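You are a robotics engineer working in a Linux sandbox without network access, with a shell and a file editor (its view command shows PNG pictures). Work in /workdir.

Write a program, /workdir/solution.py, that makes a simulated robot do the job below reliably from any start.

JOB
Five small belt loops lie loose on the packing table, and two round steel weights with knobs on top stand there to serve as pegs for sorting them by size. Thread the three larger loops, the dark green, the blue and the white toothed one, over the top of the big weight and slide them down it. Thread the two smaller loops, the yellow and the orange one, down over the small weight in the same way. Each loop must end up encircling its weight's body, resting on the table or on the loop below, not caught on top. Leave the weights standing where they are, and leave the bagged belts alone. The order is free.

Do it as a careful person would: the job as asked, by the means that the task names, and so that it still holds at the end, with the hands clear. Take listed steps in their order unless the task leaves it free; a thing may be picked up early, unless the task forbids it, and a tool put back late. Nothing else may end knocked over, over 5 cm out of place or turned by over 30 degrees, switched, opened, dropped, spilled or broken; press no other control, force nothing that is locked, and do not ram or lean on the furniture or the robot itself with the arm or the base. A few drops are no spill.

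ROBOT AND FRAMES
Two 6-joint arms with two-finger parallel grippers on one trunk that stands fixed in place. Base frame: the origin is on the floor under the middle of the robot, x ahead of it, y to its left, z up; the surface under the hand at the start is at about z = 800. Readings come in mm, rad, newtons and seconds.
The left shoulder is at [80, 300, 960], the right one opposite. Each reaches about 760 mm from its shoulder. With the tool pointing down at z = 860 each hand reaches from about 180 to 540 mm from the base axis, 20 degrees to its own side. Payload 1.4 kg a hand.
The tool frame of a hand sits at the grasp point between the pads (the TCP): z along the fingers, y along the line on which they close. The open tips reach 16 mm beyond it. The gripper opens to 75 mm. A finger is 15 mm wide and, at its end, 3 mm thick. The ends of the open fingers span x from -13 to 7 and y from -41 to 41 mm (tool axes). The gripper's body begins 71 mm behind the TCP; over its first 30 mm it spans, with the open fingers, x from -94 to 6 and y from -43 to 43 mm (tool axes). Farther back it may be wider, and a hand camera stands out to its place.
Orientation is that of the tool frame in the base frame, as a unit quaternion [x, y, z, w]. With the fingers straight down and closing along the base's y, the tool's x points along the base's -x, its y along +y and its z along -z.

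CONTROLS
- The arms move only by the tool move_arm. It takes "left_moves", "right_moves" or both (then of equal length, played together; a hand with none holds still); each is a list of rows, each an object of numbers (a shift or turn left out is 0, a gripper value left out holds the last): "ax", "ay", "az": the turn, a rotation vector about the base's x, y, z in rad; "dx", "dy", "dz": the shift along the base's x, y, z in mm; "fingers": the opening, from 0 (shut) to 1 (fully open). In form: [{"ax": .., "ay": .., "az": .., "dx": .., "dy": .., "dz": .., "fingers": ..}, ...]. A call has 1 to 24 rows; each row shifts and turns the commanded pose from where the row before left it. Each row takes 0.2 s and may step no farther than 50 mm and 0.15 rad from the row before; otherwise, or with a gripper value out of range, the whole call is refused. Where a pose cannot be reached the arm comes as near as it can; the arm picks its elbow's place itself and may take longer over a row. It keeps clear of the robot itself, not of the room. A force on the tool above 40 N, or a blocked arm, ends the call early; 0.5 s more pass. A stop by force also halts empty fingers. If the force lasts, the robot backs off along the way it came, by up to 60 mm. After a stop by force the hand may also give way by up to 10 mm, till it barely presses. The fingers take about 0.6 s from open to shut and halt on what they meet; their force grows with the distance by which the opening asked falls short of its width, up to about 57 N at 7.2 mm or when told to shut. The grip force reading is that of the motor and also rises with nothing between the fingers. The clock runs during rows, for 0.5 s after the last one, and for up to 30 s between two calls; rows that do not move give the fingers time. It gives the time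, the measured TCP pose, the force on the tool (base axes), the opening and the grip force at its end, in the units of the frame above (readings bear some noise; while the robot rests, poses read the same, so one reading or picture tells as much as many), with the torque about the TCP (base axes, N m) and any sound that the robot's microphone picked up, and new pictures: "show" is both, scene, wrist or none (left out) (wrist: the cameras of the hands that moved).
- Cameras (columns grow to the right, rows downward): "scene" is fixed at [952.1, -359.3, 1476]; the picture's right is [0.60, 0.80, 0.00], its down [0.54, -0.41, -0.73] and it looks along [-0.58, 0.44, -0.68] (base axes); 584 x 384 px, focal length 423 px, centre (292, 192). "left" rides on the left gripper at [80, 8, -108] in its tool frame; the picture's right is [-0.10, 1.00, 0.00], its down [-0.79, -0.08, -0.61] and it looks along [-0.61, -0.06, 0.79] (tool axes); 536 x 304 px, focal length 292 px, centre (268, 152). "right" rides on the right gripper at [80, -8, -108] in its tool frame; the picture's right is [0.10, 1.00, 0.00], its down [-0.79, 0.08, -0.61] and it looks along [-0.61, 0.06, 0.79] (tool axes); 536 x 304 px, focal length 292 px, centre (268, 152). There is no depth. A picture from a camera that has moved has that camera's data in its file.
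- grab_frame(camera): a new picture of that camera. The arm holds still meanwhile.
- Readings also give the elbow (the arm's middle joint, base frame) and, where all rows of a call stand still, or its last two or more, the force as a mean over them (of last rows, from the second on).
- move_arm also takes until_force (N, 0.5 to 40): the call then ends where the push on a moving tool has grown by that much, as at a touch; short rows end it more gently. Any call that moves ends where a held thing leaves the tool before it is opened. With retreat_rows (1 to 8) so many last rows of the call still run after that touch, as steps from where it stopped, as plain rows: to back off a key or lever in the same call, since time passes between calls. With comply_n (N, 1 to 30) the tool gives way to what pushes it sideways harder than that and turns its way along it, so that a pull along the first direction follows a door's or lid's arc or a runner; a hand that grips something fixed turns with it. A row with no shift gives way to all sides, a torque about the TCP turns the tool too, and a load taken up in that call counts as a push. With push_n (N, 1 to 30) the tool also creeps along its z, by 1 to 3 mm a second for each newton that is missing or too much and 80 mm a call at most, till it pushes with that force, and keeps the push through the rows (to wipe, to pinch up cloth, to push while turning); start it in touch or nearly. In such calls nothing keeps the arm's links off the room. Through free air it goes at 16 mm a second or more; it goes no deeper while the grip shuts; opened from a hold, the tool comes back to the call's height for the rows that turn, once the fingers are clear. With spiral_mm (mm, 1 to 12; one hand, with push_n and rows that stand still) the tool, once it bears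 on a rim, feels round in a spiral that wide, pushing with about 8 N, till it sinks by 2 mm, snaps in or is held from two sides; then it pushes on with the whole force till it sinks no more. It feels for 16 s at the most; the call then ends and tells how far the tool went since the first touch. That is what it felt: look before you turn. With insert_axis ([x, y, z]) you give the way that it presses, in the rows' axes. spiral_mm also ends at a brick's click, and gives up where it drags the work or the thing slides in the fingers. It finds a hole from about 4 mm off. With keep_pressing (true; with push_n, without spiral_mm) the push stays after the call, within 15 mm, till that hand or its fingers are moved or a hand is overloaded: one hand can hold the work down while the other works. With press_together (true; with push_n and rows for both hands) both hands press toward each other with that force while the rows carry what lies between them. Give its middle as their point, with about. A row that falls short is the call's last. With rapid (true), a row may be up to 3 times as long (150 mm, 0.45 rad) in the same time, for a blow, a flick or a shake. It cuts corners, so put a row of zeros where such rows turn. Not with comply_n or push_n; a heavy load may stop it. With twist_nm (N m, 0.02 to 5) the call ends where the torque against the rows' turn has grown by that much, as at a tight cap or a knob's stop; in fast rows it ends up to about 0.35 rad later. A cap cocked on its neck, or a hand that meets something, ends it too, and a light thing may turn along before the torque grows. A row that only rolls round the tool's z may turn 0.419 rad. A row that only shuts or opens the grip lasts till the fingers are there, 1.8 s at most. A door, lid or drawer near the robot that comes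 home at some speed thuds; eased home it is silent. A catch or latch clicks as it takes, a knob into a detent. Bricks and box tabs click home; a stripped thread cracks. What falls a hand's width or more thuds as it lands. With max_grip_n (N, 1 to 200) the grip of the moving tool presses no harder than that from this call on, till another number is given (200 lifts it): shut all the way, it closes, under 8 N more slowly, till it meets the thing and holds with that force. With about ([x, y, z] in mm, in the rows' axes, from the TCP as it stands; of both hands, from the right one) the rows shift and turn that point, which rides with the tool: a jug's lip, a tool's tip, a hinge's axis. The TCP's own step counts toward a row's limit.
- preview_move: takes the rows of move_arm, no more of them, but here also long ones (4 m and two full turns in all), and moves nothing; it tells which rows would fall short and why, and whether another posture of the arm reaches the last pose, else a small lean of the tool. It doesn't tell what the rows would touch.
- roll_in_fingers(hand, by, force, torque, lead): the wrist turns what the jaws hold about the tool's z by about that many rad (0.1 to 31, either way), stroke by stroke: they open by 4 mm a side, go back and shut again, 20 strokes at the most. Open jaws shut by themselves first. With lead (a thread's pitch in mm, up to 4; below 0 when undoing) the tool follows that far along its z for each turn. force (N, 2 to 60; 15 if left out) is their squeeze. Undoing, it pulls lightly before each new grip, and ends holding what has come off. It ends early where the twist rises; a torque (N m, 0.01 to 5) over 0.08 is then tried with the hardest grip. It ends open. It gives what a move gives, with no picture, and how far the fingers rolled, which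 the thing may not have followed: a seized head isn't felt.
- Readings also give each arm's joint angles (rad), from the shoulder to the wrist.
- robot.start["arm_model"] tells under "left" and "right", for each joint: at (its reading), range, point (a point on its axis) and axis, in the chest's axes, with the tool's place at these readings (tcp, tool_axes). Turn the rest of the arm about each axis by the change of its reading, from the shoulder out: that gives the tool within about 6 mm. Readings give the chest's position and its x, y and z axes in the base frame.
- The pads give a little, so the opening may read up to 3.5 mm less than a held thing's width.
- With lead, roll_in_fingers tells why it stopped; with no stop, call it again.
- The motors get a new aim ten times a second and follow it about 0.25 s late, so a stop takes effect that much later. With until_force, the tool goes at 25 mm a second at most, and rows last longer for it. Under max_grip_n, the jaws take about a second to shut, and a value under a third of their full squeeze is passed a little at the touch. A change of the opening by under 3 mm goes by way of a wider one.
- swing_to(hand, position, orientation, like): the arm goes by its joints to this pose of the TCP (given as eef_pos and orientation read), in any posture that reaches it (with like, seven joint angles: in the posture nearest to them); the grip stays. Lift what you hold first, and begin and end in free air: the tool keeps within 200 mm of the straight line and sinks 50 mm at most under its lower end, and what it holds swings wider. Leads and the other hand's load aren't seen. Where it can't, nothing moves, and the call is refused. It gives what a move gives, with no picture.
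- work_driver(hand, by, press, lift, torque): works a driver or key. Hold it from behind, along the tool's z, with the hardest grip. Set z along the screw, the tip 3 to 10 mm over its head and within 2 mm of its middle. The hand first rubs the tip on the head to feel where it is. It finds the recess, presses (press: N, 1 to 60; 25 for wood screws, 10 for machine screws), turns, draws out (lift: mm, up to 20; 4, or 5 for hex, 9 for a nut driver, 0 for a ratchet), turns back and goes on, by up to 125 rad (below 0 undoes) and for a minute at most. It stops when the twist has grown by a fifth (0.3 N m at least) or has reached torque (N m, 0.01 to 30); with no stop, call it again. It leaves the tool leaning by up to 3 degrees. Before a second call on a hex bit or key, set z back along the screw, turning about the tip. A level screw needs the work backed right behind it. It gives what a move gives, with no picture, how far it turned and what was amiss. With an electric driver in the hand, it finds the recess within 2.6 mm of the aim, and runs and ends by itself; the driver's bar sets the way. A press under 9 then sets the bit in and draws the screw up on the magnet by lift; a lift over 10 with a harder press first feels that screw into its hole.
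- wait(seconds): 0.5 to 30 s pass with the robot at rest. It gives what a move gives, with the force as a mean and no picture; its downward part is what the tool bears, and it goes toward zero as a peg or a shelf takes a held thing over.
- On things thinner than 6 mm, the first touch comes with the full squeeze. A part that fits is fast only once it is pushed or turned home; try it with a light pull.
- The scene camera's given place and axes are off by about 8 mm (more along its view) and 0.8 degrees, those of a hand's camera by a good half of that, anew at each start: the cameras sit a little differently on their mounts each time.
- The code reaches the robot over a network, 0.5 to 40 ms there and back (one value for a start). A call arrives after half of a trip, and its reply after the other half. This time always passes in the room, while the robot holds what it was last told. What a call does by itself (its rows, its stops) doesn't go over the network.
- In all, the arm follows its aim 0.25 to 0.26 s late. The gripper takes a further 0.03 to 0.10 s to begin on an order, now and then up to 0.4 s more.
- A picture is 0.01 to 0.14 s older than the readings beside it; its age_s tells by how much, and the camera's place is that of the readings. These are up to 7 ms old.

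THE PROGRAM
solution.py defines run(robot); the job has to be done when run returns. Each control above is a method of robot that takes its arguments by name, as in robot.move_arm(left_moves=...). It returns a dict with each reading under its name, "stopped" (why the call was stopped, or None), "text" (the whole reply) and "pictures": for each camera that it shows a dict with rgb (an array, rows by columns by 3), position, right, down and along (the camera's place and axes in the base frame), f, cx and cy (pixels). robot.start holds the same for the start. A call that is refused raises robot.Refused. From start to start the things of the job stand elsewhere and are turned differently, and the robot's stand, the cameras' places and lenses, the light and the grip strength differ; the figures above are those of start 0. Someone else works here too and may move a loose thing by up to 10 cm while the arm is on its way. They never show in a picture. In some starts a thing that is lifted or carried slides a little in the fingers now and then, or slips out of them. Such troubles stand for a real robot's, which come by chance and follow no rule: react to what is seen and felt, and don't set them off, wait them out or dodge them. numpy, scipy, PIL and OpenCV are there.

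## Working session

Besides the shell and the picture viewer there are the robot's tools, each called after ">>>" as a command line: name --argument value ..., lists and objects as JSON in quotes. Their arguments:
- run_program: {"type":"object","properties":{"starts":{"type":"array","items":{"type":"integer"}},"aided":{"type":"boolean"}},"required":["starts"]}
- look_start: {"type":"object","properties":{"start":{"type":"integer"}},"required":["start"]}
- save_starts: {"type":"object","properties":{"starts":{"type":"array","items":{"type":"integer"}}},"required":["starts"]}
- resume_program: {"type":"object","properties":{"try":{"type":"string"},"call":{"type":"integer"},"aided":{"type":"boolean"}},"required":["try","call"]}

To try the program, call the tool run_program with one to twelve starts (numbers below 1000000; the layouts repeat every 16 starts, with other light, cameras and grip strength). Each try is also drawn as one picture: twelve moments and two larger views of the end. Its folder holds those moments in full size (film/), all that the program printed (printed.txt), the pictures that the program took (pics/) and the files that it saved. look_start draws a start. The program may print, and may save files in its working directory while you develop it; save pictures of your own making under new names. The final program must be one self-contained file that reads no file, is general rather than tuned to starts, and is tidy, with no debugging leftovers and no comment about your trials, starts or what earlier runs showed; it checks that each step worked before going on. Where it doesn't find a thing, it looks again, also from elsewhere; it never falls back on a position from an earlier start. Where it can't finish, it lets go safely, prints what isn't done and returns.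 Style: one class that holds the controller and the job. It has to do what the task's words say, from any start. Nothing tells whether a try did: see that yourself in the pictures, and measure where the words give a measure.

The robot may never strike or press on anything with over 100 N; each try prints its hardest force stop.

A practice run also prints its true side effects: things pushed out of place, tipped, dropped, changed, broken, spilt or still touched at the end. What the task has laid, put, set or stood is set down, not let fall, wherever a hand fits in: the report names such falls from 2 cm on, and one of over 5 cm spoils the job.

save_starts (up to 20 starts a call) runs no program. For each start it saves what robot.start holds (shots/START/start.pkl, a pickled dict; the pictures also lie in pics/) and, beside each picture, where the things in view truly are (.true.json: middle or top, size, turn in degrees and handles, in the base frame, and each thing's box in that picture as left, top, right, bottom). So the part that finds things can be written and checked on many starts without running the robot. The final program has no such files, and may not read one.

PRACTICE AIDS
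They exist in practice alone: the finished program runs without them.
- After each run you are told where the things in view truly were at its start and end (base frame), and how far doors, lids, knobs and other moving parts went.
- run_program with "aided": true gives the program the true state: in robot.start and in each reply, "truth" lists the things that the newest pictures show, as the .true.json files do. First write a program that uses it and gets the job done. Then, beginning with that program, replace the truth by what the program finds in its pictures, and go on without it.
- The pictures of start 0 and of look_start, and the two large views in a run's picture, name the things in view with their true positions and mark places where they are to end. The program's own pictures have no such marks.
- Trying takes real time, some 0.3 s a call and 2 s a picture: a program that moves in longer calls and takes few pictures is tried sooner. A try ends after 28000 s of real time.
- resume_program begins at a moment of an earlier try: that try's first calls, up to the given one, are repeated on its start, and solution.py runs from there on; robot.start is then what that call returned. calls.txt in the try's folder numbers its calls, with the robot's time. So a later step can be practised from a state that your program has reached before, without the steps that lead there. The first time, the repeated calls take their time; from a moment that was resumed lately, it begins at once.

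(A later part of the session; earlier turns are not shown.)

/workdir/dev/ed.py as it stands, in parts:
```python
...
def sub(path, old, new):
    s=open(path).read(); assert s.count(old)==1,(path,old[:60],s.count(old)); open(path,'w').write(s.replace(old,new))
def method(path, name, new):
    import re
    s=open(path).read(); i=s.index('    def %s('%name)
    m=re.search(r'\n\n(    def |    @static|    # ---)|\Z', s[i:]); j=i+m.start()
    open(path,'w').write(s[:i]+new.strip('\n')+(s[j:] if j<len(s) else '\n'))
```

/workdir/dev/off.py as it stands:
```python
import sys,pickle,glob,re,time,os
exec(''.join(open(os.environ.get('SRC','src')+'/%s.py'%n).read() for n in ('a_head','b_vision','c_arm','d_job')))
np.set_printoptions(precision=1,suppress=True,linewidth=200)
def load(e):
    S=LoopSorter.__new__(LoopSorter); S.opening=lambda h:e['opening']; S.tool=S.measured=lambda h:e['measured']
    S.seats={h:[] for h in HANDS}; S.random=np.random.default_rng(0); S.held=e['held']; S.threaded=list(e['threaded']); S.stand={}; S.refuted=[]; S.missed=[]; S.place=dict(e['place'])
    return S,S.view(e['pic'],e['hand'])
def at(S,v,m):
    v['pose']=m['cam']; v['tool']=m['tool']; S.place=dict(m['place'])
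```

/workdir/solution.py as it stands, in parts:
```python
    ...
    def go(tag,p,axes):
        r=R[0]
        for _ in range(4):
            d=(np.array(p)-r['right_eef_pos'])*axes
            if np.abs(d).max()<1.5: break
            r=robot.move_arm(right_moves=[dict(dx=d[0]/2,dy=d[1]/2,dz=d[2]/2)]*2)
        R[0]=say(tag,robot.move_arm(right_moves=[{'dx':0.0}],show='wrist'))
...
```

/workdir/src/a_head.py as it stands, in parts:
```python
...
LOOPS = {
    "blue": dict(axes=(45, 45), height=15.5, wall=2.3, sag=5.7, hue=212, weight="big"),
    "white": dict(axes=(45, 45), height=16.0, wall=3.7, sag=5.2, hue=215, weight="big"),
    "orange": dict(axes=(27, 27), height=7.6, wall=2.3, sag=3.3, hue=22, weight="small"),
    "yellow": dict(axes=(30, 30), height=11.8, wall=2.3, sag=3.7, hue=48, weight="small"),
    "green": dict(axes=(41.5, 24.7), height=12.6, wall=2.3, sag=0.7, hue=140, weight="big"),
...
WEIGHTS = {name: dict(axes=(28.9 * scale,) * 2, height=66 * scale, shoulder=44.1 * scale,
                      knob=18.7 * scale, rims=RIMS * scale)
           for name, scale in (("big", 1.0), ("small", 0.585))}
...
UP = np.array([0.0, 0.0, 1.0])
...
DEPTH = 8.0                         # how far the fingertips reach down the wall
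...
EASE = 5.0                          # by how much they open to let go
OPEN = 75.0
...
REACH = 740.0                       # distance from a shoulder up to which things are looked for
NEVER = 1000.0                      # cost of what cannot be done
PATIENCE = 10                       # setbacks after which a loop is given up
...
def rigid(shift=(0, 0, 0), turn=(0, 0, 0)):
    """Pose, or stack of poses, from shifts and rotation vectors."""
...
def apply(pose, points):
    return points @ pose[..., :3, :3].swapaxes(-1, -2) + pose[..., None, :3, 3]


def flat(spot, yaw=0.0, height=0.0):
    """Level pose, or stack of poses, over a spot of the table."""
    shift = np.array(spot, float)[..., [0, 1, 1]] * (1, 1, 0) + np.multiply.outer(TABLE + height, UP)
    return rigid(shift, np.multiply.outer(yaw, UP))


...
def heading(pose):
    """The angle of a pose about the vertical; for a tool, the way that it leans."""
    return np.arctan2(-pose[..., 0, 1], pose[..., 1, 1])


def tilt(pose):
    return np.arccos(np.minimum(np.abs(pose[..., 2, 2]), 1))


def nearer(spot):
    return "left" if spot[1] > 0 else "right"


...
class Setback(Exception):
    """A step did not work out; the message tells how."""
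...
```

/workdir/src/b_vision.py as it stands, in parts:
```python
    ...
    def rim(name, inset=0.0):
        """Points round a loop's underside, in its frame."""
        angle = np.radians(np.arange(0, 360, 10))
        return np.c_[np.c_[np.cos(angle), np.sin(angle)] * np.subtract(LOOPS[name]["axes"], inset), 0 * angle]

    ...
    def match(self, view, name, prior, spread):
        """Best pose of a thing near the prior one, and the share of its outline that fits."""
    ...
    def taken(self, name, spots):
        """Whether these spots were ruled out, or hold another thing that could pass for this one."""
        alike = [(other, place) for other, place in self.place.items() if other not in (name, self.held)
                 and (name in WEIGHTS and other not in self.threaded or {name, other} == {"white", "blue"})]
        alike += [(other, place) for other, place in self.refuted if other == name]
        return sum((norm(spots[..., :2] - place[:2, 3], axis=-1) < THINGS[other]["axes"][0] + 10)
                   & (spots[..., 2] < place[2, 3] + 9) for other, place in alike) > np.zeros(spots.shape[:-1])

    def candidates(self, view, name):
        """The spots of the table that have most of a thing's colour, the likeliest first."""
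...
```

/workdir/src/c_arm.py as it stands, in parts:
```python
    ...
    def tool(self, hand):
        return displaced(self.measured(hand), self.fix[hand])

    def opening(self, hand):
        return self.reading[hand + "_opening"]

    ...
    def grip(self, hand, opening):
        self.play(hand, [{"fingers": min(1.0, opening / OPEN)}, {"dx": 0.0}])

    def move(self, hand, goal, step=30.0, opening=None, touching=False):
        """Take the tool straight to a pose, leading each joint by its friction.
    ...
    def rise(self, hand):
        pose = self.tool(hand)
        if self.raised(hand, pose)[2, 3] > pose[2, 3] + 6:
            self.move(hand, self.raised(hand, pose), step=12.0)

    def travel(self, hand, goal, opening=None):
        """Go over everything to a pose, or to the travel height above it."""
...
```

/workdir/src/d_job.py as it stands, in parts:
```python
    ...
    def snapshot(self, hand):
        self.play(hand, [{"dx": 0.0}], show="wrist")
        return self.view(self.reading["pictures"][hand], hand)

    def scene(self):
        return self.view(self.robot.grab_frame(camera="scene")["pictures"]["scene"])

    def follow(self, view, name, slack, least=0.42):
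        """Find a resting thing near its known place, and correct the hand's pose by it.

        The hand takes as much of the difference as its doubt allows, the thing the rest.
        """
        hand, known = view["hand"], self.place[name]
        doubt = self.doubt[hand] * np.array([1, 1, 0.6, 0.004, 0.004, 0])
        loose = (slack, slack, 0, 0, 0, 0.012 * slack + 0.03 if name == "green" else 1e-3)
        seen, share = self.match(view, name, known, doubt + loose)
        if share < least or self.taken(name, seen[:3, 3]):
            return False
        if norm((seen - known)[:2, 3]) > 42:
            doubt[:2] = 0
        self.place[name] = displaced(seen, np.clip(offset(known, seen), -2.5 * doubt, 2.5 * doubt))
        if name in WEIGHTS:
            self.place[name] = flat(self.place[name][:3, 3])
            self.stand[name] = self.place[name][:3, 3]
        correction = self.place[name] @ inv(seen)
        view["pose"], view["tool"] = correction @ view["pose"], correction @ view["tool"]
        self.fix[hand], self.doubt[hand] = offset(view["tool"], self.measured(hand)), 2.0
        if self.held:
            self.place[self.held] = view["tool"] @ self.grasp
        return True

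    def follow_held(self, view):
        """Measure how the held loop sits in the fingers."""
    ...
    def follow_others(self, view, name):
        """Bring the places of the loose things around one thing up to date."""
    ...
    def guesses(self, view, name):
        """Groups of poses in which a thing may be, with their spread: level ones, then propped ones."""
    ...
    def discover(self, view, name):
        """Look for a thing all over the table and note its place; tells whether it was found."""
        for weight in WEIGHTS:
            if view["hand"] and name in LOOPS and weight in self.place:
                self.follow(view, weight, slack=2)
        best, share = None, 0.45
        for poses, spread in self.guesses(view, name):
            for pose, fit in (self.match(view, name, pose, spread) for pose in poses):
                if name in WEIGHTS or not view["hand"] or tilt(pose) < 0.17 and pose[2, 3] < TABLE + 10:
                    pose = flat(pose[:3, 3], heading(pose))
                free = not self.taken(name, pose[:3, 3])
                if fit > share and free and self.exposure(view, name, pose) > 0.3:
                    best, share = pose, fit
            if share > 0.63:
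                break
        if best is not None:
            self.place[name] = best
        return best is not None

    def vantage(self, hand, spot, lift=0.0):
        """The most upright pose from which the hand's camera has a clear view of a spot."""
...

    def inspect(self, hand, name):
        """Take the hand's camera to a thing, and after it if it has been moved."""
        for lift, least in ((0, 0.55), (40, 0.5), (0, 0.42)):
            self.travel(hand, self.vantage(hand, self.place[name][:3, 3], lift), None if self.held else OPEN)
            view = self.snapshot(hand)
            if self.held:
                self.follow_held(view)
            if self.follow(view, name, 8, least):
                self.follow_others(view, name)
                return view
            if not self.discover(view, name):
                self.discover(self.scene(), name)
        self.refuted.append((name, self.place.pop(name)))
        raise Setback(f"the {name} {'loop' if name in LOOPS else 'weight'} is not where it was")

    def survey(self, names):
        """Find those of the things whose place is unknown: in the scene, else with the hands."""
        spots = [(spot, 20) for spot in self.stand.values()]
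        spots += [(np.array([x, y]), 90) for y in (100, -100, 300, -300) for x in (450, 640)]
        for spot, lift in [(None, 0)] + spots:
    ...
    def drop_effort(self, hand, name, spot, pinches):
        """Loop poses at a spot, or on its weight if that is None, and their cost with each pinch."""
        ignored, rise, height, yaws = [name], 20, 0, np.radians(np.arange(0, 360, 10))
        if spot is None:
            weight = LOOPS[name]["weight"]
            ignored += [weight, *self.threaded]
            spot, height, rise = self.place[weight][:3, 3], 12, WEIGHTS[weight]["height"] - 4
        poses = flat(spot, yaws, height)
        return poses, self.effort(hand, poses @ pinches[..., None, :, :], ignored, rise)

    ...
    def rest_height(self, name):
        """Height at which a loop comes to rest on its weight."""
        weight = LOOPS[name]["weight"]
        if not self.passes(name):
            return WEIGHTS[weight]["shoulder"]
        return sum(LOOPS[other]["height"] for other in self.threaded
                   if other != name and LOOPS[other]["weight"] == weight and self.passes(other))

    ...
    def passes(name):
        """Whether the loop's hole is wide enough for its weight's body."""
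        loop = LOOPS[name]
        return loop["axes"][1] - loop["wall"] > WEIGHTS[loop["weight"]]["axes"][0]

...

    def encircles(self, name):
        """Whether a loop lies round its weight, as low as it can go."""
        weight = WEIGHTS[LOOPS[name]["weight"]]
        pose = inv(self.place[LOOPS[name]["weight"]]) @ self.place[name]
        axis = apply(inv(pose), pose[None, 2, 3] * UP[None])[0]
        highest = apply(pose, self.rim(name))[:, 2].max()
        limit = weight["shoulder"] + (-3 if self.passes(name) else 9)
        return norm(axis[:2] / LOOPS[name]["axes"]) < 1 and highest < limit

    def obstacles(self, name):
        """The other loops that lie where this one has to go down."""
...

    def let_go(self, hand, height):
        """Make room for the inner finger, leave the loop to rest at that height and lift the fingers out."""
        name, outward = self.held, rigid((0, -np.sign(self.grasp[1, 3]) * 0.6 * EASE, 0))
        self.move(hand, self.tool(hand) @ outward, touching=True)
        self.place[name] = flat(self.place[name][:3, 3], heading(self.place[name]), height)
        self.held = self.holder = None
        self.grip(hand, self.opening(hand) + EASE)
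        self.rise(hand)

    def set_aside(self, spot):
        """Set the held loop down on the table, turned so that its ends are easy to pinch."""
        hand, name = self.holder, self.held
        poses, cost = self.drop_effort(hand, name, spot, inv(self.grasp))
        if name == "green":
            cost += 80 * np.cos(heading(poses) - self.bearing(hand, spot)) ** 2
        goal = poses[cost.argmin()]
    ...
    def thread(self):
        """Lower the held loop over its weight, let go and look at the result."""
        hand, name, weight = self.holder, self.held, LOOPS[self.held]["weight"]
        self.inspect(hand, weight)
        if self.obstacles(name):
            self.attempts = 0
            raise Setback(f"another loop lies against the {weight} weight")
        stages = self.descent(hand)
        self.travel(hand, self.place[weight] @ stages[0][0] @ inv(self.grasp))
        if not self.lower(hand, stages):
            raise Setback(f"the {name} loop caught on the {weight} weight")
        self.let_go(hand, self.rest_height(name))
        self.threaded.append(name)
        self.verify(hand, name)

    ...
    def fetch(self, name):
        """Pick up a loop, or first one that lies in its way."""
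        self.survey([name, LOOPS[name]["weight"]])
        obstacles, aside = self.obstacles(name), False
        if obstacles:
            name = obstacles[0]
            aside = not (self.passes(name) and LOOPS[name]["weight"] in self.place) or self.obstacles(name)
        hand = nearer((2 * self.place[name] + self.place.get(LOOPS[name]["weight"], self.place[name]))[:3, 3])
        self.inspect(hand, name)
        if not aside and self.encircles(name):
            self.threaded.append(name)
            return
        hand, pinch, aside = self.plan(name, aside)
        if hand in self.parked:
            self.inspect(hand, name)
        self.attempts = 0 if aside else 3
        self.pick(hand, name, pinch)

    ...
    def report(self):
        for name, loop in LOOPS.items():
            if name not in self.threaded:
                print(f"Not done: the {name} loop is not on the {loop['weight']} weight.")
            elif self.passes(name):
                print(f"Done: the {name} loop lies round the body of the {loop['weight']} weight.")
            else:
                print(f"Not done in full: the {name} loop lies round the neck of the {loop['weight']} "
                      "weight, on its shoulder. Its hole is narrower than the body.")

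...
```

```bash
cd /workdir; python3 - <<'E'
exec(open('dev/ed.py').read())
method(D,'let_go','''
    def let_go(self, hand, height):
        """Leave the held loop to rest at that height; if it clings to a finger, brush it off."""
        name, self.held, self.holder = self.held, None, None
        self.place[name] = flat(self.place[name][:3, 3], heading(self.place[name]), height)
        self.grip(hand, self.opening(hand) + EASE)
        above = rigid(UP * (DEPTH + 4)) @ self.tool(hand)
        for sway in (0, 6, -6, 9, -9):
            self.move(hand, rigid(sway * self.place[name][:3, 1]) @ above, step=4.0, touching=True)
            carried = self.tool(hand) @ self.grasp
            seen, share = self.match(self.snapshot(hand), name, carried, (3, 3, 3, 0.05, 0.05, 0.05))
            if share < 0.45 or seen[2, 3] < carried[2, 3] - 5:
                break
        self.rise(hand)
''')
sub(D,'''        self.let_go(hand, self.rest_height(name))
''','''        if self.passes(name):
            outward = rigid((0, -np.sign(self.grasp[1, 3]) * 0.6 * EASE, 0))    # room for the inner finger
            self.move(hand, self.tool(hand) @ outward, touching=True)
        self.let_go(hand, self.rest_height(name))
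''')
method(D,'encircles','''
    def encircles(self, name):
        """Whether a loop lies round its weight, as low as it can go."""
        weight = LOOPS[name]["weight"]
        pose = inv(self.place[weight]) @ self.place[name]
        axis = apply(inv(pose), pose[None, 2, 3] * UP[None])[0]
        heights = apply(pose, self.rim(name))[:, 2] - WEIGHTS[weight]["shoulder"]
        low = heights.max() < -3 if self.passes(name) else np.abs(heights).max() < 9
        return low and norm(axis[:2] / LOOPS[name]["axes"]) < 1
''')
method(D,'inspect','''
    def inspect(self, hand, name):
        """Take the hand's camera to a thing, and after it if it has been moved."""
        for lift, least in ((0, 0.55), (40, 0.5), (0, 0.42)):
            sought = self.place[name]
            self.travel(hand, self.vantage(hand, sought[:3, 3], lift), None if self.held else OPEN)
            view = self.snapshot(hand)
            if self.held:
                self.follow_held(view)
            if self.follow(view, name, 8, least):
                self.follow_others(view, name)
                return view
            if not self.discover(view, name):
                self.discover(self.scene(), name)
        self.refuted.append((name, sought))
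        if self.taken(name, self.place[name][:3, 3]):
            del self.place[name]
        raise Setback(f"the {name} {'loop' if name in LOOPS else 'weight'} is not where it was")
''')
sub(D,'''        if share < least or self.taken(name, seen[:3, 3]):
            return False
''','''        if name in WEIGHTS and norm(seen[:3, 3] - self.stand.get(name, np.inf)) > 42:
            least = WEIGHT_FIT
        if share < least or self.taken(name, seen[:3, 3]):
            return False
''')
sub(D,"best, share = None, 0.45","best, share = None, 0.45 if name in LOOPS else WEIGHT_FIT")
sub(A,'''NEVER = 1000.0 ''','''WEIGHT_FIT = 0.58                   # share of its outline that must fit for a weight in a new place
NEVER = 1000.0 ''')
sub(D,'''        self.survey([name, LOOPS[name]["weight"]])
''','''        weight = LOOPS[name]["weight"]
        self.survey([name, weight])
        if weight not in self.stand:
            self.inspect(nearer((2 * self.place[name] + self.place[weight])[:3, 3]), weight)
''')
E
sed -n '/def guesses/,/def vantage/p' src/d_job.py; sed -n '/def fetch/,/def advance/p' src/d_job.py
cat > dev/t_g.py <<'E'
exec(open('dev/off.py').read())
V=pickle.load(open('runs/030_start48/views.pkl','rb'))
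for n in (42,44,45):
    e=V[n-1]; S,v=load(e); m=[m for m in e['matches'] if m['name']=='green'][0]; at(S,v,m); S.place.pop('green',None)
    print(n,e['truth']['green']['centre'],S.place['big'][:3,3],[s[:2] for s in S.candidates(v,'green')]); T=time.time()
    for poses,sp in S.guesses(v,'green'):
        F=sorted((S.match(v,'green',p,sp) for p in poses),key=lambda f:-f[1])[:3]
        print('  ',len(poses),[(apply(p,UP[None]*6.3)[0].round(),round(np.degrees(tilt(p))),round(s,2)) for p,s in F])
    print(time.time()-T)
E
python3 dev/t_g.py; python3 dev/vw.py 030:48 42 44 45 41
```

```text
    def guesses(self, view, name):
        """Groups of poses in which a thing may be, with their spread: level ones, then propped ones."""
        radius, oval = THINGS[name]["axes"][0], name == "green"
        yaws, turn = np.radians(np.arange(0, 180 if oval else 1, 30)), 0.3 if oval else 1e-3
        spots = ([self.stand[name]] if name in self.stand else []) + self.candidates(view, name)
        lift, lean = (8, 0.04) if view["hand"] else (4, 0.01)
        for spot in spots:
            yield flat(spot, yaws), (14, 14, lift, lean, lean, turn)
        if view["hand"] and name in LOOPS:
            ways = np.radians(np.arange(0, 360, 60))
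            leans = np.r_[[0 * UP], 0.8 * np.c_[np.cos(ways), np.sin(ways), 0 * ways]]
            turns = rigid(turn=np.outer(yaws[::2], UP))[:, None]
            for spot in spots[:3]:
                ray = view["pose"][:3, 3] - spot
                poses = rigid(spot + 0.7 * radius * ray / ray[2], leans) @ turns
                yield poses.reshape(-1, 4, 4), (14, 14, 14, 0.2, 0.2, max(turn, 0.1))

    def discover(self, view, name):
        """Look for a thing all over the table and note its place; tells whether it was found."""
        for weight in WEIGHTS:
            if view["hand"] and name in LOOPS and weight in self.place:
                self.follow(view, weight, slack=2)
        best, share = None, 0.45 if name in LOOPS else WEIGHT_FIT
        for poses, spread in self.guesses(view, name):
            for pose, fit in (self.match(view, name, pose, spread) for pose in poses):
                if name in WEIGHTS or not view["hand"] or tilt(pose) < 0.17 and pose[2, 3] < TABLE + 10:
                    pose = flat(pose[:3, 3], heading(pose))
                free = not self.taken(name, pose[:3, 3])
                if fit > share and free and self.exposure(view, name, pose) > 0.3:
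                    best, share = pose, fit
            if share > 0.63:
                break
        if best is not None:
            self.place[name] = best
        return best is not None

    def vantage(self, hand, spot, lift=0.0):
    def fetch(self, name):
        """Pick up a loop, or first one that lies in its way."""
        weight = LOOPS[name]["weight"]
        self.survey([name, weight])
        if weight not in self.stand:
            self.inspect(nearer((2 * self.place[name] + self.place[weight])[:3, 3]), weight)
        obstacles, aside = self.obstacles(name), False
        if obstacles:
            name = obstacles[0]
            aside = not (self.passes(name) and LOOPS[name]["weight"] in self.place) or self.obstacles(name)
        hand = nearer((2 * self.place[name] + self.place.get(LOOPS[name]["weight"], self.place[name]))[:3, 3])
        self.inspect(hand, name)
        if not aside and self.encircles(name):
            self.threaded.append(name)
            return
        hand, pinch, aside = self.plan(name, aside)
        if hand in self.parked:
            self.inspect(hand, name)
        self.attempts = 0 if aside else 3
        self.pick(hand, name, pinch)

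    def advance(self, name):
42 [504.0, 58.0, 853.0] [529.7  47.  800. ] [array([616., 120.]), array([588.,  64.]), array([532.,  36.]), array([632., 180.]), array([504.,  92.]), array([572., 164.]), array([584.,   0.])]
   6 [(array([573., 141., 806.]), 0, 0.26), (array([595., 135., 807.]), 1, 0.24), (array([589., 134., 804.]), 0, 0.23)]
   6 [(array([588.,  64., 806.]), 0, 0.0), (array([588.,  64., 806.]), 0, 0.0), (array([588.,  64., 806.]), 0, 0.0)]
   6 [(array([532.,  36., 806.]), 0, 0.0), (array([532.,  36., 806.]), 0, 0.0), (array([541.,  44., 810.]), 0, 0.0)]
   6 [(array([614., 163., 792.]), 0, 0.26), (array([615., 160., 791.]), 1, 0.25), (array([610., 166., 793.]), 0, 0.23)]
   6 [(array([514.,  65., 846.]), 7, 0.24), (array([524.,  89., 835.]), 3, 0.24), (array([526.,  89., 834.]), 3, 0.19)]
   6 [(array([572., 146., 800.]), 1, 0.3), (array([574., 147., 800.]), 0, 0.29), (array([571., 145., 801.]), 1, 0.28)]
   6 [(array([585.,   2., 807.]), 0, 0.02), (array([584.,   0., 806.]), 0, 0.0), (array([584.,   0., 806.]), 0, 0.0)]
   21 [(array([508.,  55., 851.]), 61, 0.47), (array([529.,  90., 825.]), 52, 0.46), (array([535.,  96., 830.]), 66, 0.45)]
   21 [(array([508.,  55., 851.]), 62, 0.49), (array([521.,  71., 835.]), 28, 0.45), (array([503.,  51., 855.]), 59, 0.44)]
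   21 [(array([507.,  54., 852.]), 62, 0.48), (array([503.,  51., 855.]), 61, 0.45), (array([506.,  53., 853.]), 42, 0.33)]
18.23980474472046
44 [504.0, 58.0, 853.0] [529.7  47.  800. ] [array([576.,   4.]), array([516., -12.]), array([592.,  64.]), array([532.,  48.]), array([472.,  32.]), array([560., -56.])]
   6 [(array([550.,  10., 802.]), 0, 0.43), (array([552.,   7., 799.]), 1, 0.41), (array([551.,   9., 801.]), 0, 0.4)]
   6 [(array([547.,  14., 806.]), 1, 0.42), (array([544.,  16., 810.]), 1, 0.4), (array([547.,  13., 806.]), 1, 0.36)]
   6 [(array([595.,  61., 807.]), 0, 0.07), (array([599.,  71., 808.]), 0, 0.04), (array([592.,  64., 806.]), 0, 0.0)]
   6 [(array([523.,  50., 805.]), 1, 0.41), (array([539.,  22., 816.]), 1, 0.41), (array([540.,  21., 815.]), 1, 0.4)]
   6 [(array([511.,  51., 825.]), 1, 0.35), (array([512.,  51., 822.]), 0, 0.33), (array([516.,  51., 816.]), 1, 0.33)]
   6 [(array([556.,   3., 793.]), 1, 0.4), (array([558.,   1., 791.]), 1, 0.38), (array([544.,  -6., 788.]), 2, 0.27)]
   21 [(array([533.,  21., 814.]), 66, 0.59), (array([502.,  54., 851.]), 61, 0.52), (array([502.,  54., 851.]), 61, 0.51)]
   21 [(array([526.,  28., 823.]), 65, 0.57), (array([501.,  56., 852.]), 60, 0.47), (array([500.,  57., 853.]), 30, 0.46)]
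   21 [(array([529.,  64., 816.]), 64, 0.37), (array([525.,  50., 830.]), 64, 0.36), (array([513.,  57., 834.]), 28, 0.31)]
18.434718370437622
45 [504.0, 58.0, 853.0] [529.7  47.  800. ] [array([584.,   0.]), array([524., -16.]), array([600.,  60.]), array([568., -60.]), array([540.,  44.]), array([476.,  24.])]
   6 [(array([555.,  -1., 800.]), 1, 0.35), (array([553.,   1., 802.]), 1, 0.32), (array([557., -20., 788.]), 4, 0.27)]
   6 [(array([548.,   7., 808.]), 1, 0.35), (array([547.,   8., 810.]), 1, 0.34), (array([546., -10., 799.]), 3, 0.26)]
   6 [(array([598.,  67., 806.]), 0, 0.07), (array([604.,  58., 809.]), 0, 0.05), (array([600.,  60., 806.]), 0, 0.0)]
   6 [(array([562., -10., 790.]), 2, 0.35), (array([552., -17., 790.]), 2, 0.26), (array([570., -45., 804.]), 0, 0.09)]
   6 [(array([541.,  16., 818.]), 1, 0.34), (array([539.,  18., 820.]), 1, 0.33), (array([525.,  52., 838.]), 2, 0.17)]
   6 [(array([518.,  52., 815.]), 1, 0.37), (array([517.,  51., 816.]), 1, 0.35), (array([513.,  27., 821.]), 1, 0.24)]
   21 [(array([531.,  16., 818.]), 68, 0.59), (array([553.,  16., 831.]), 40, 0.53), (array([502.,  55., 852.]), 61, 0.47)]
   21 [(array([527.,  21., 822.]), 67, 0.6), (array([502.,  54., 852.]), 61, 0.47), (array([508.,  48., 845.]), 60, 0.39)]
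   21 [(array([510.,  45., 843.]), 62, 0.4), (array([521.,  54., 834.]), 63, 0.28), (array([518.,  54., 844.]), 9, 0.26)]
14.991329669952393
```

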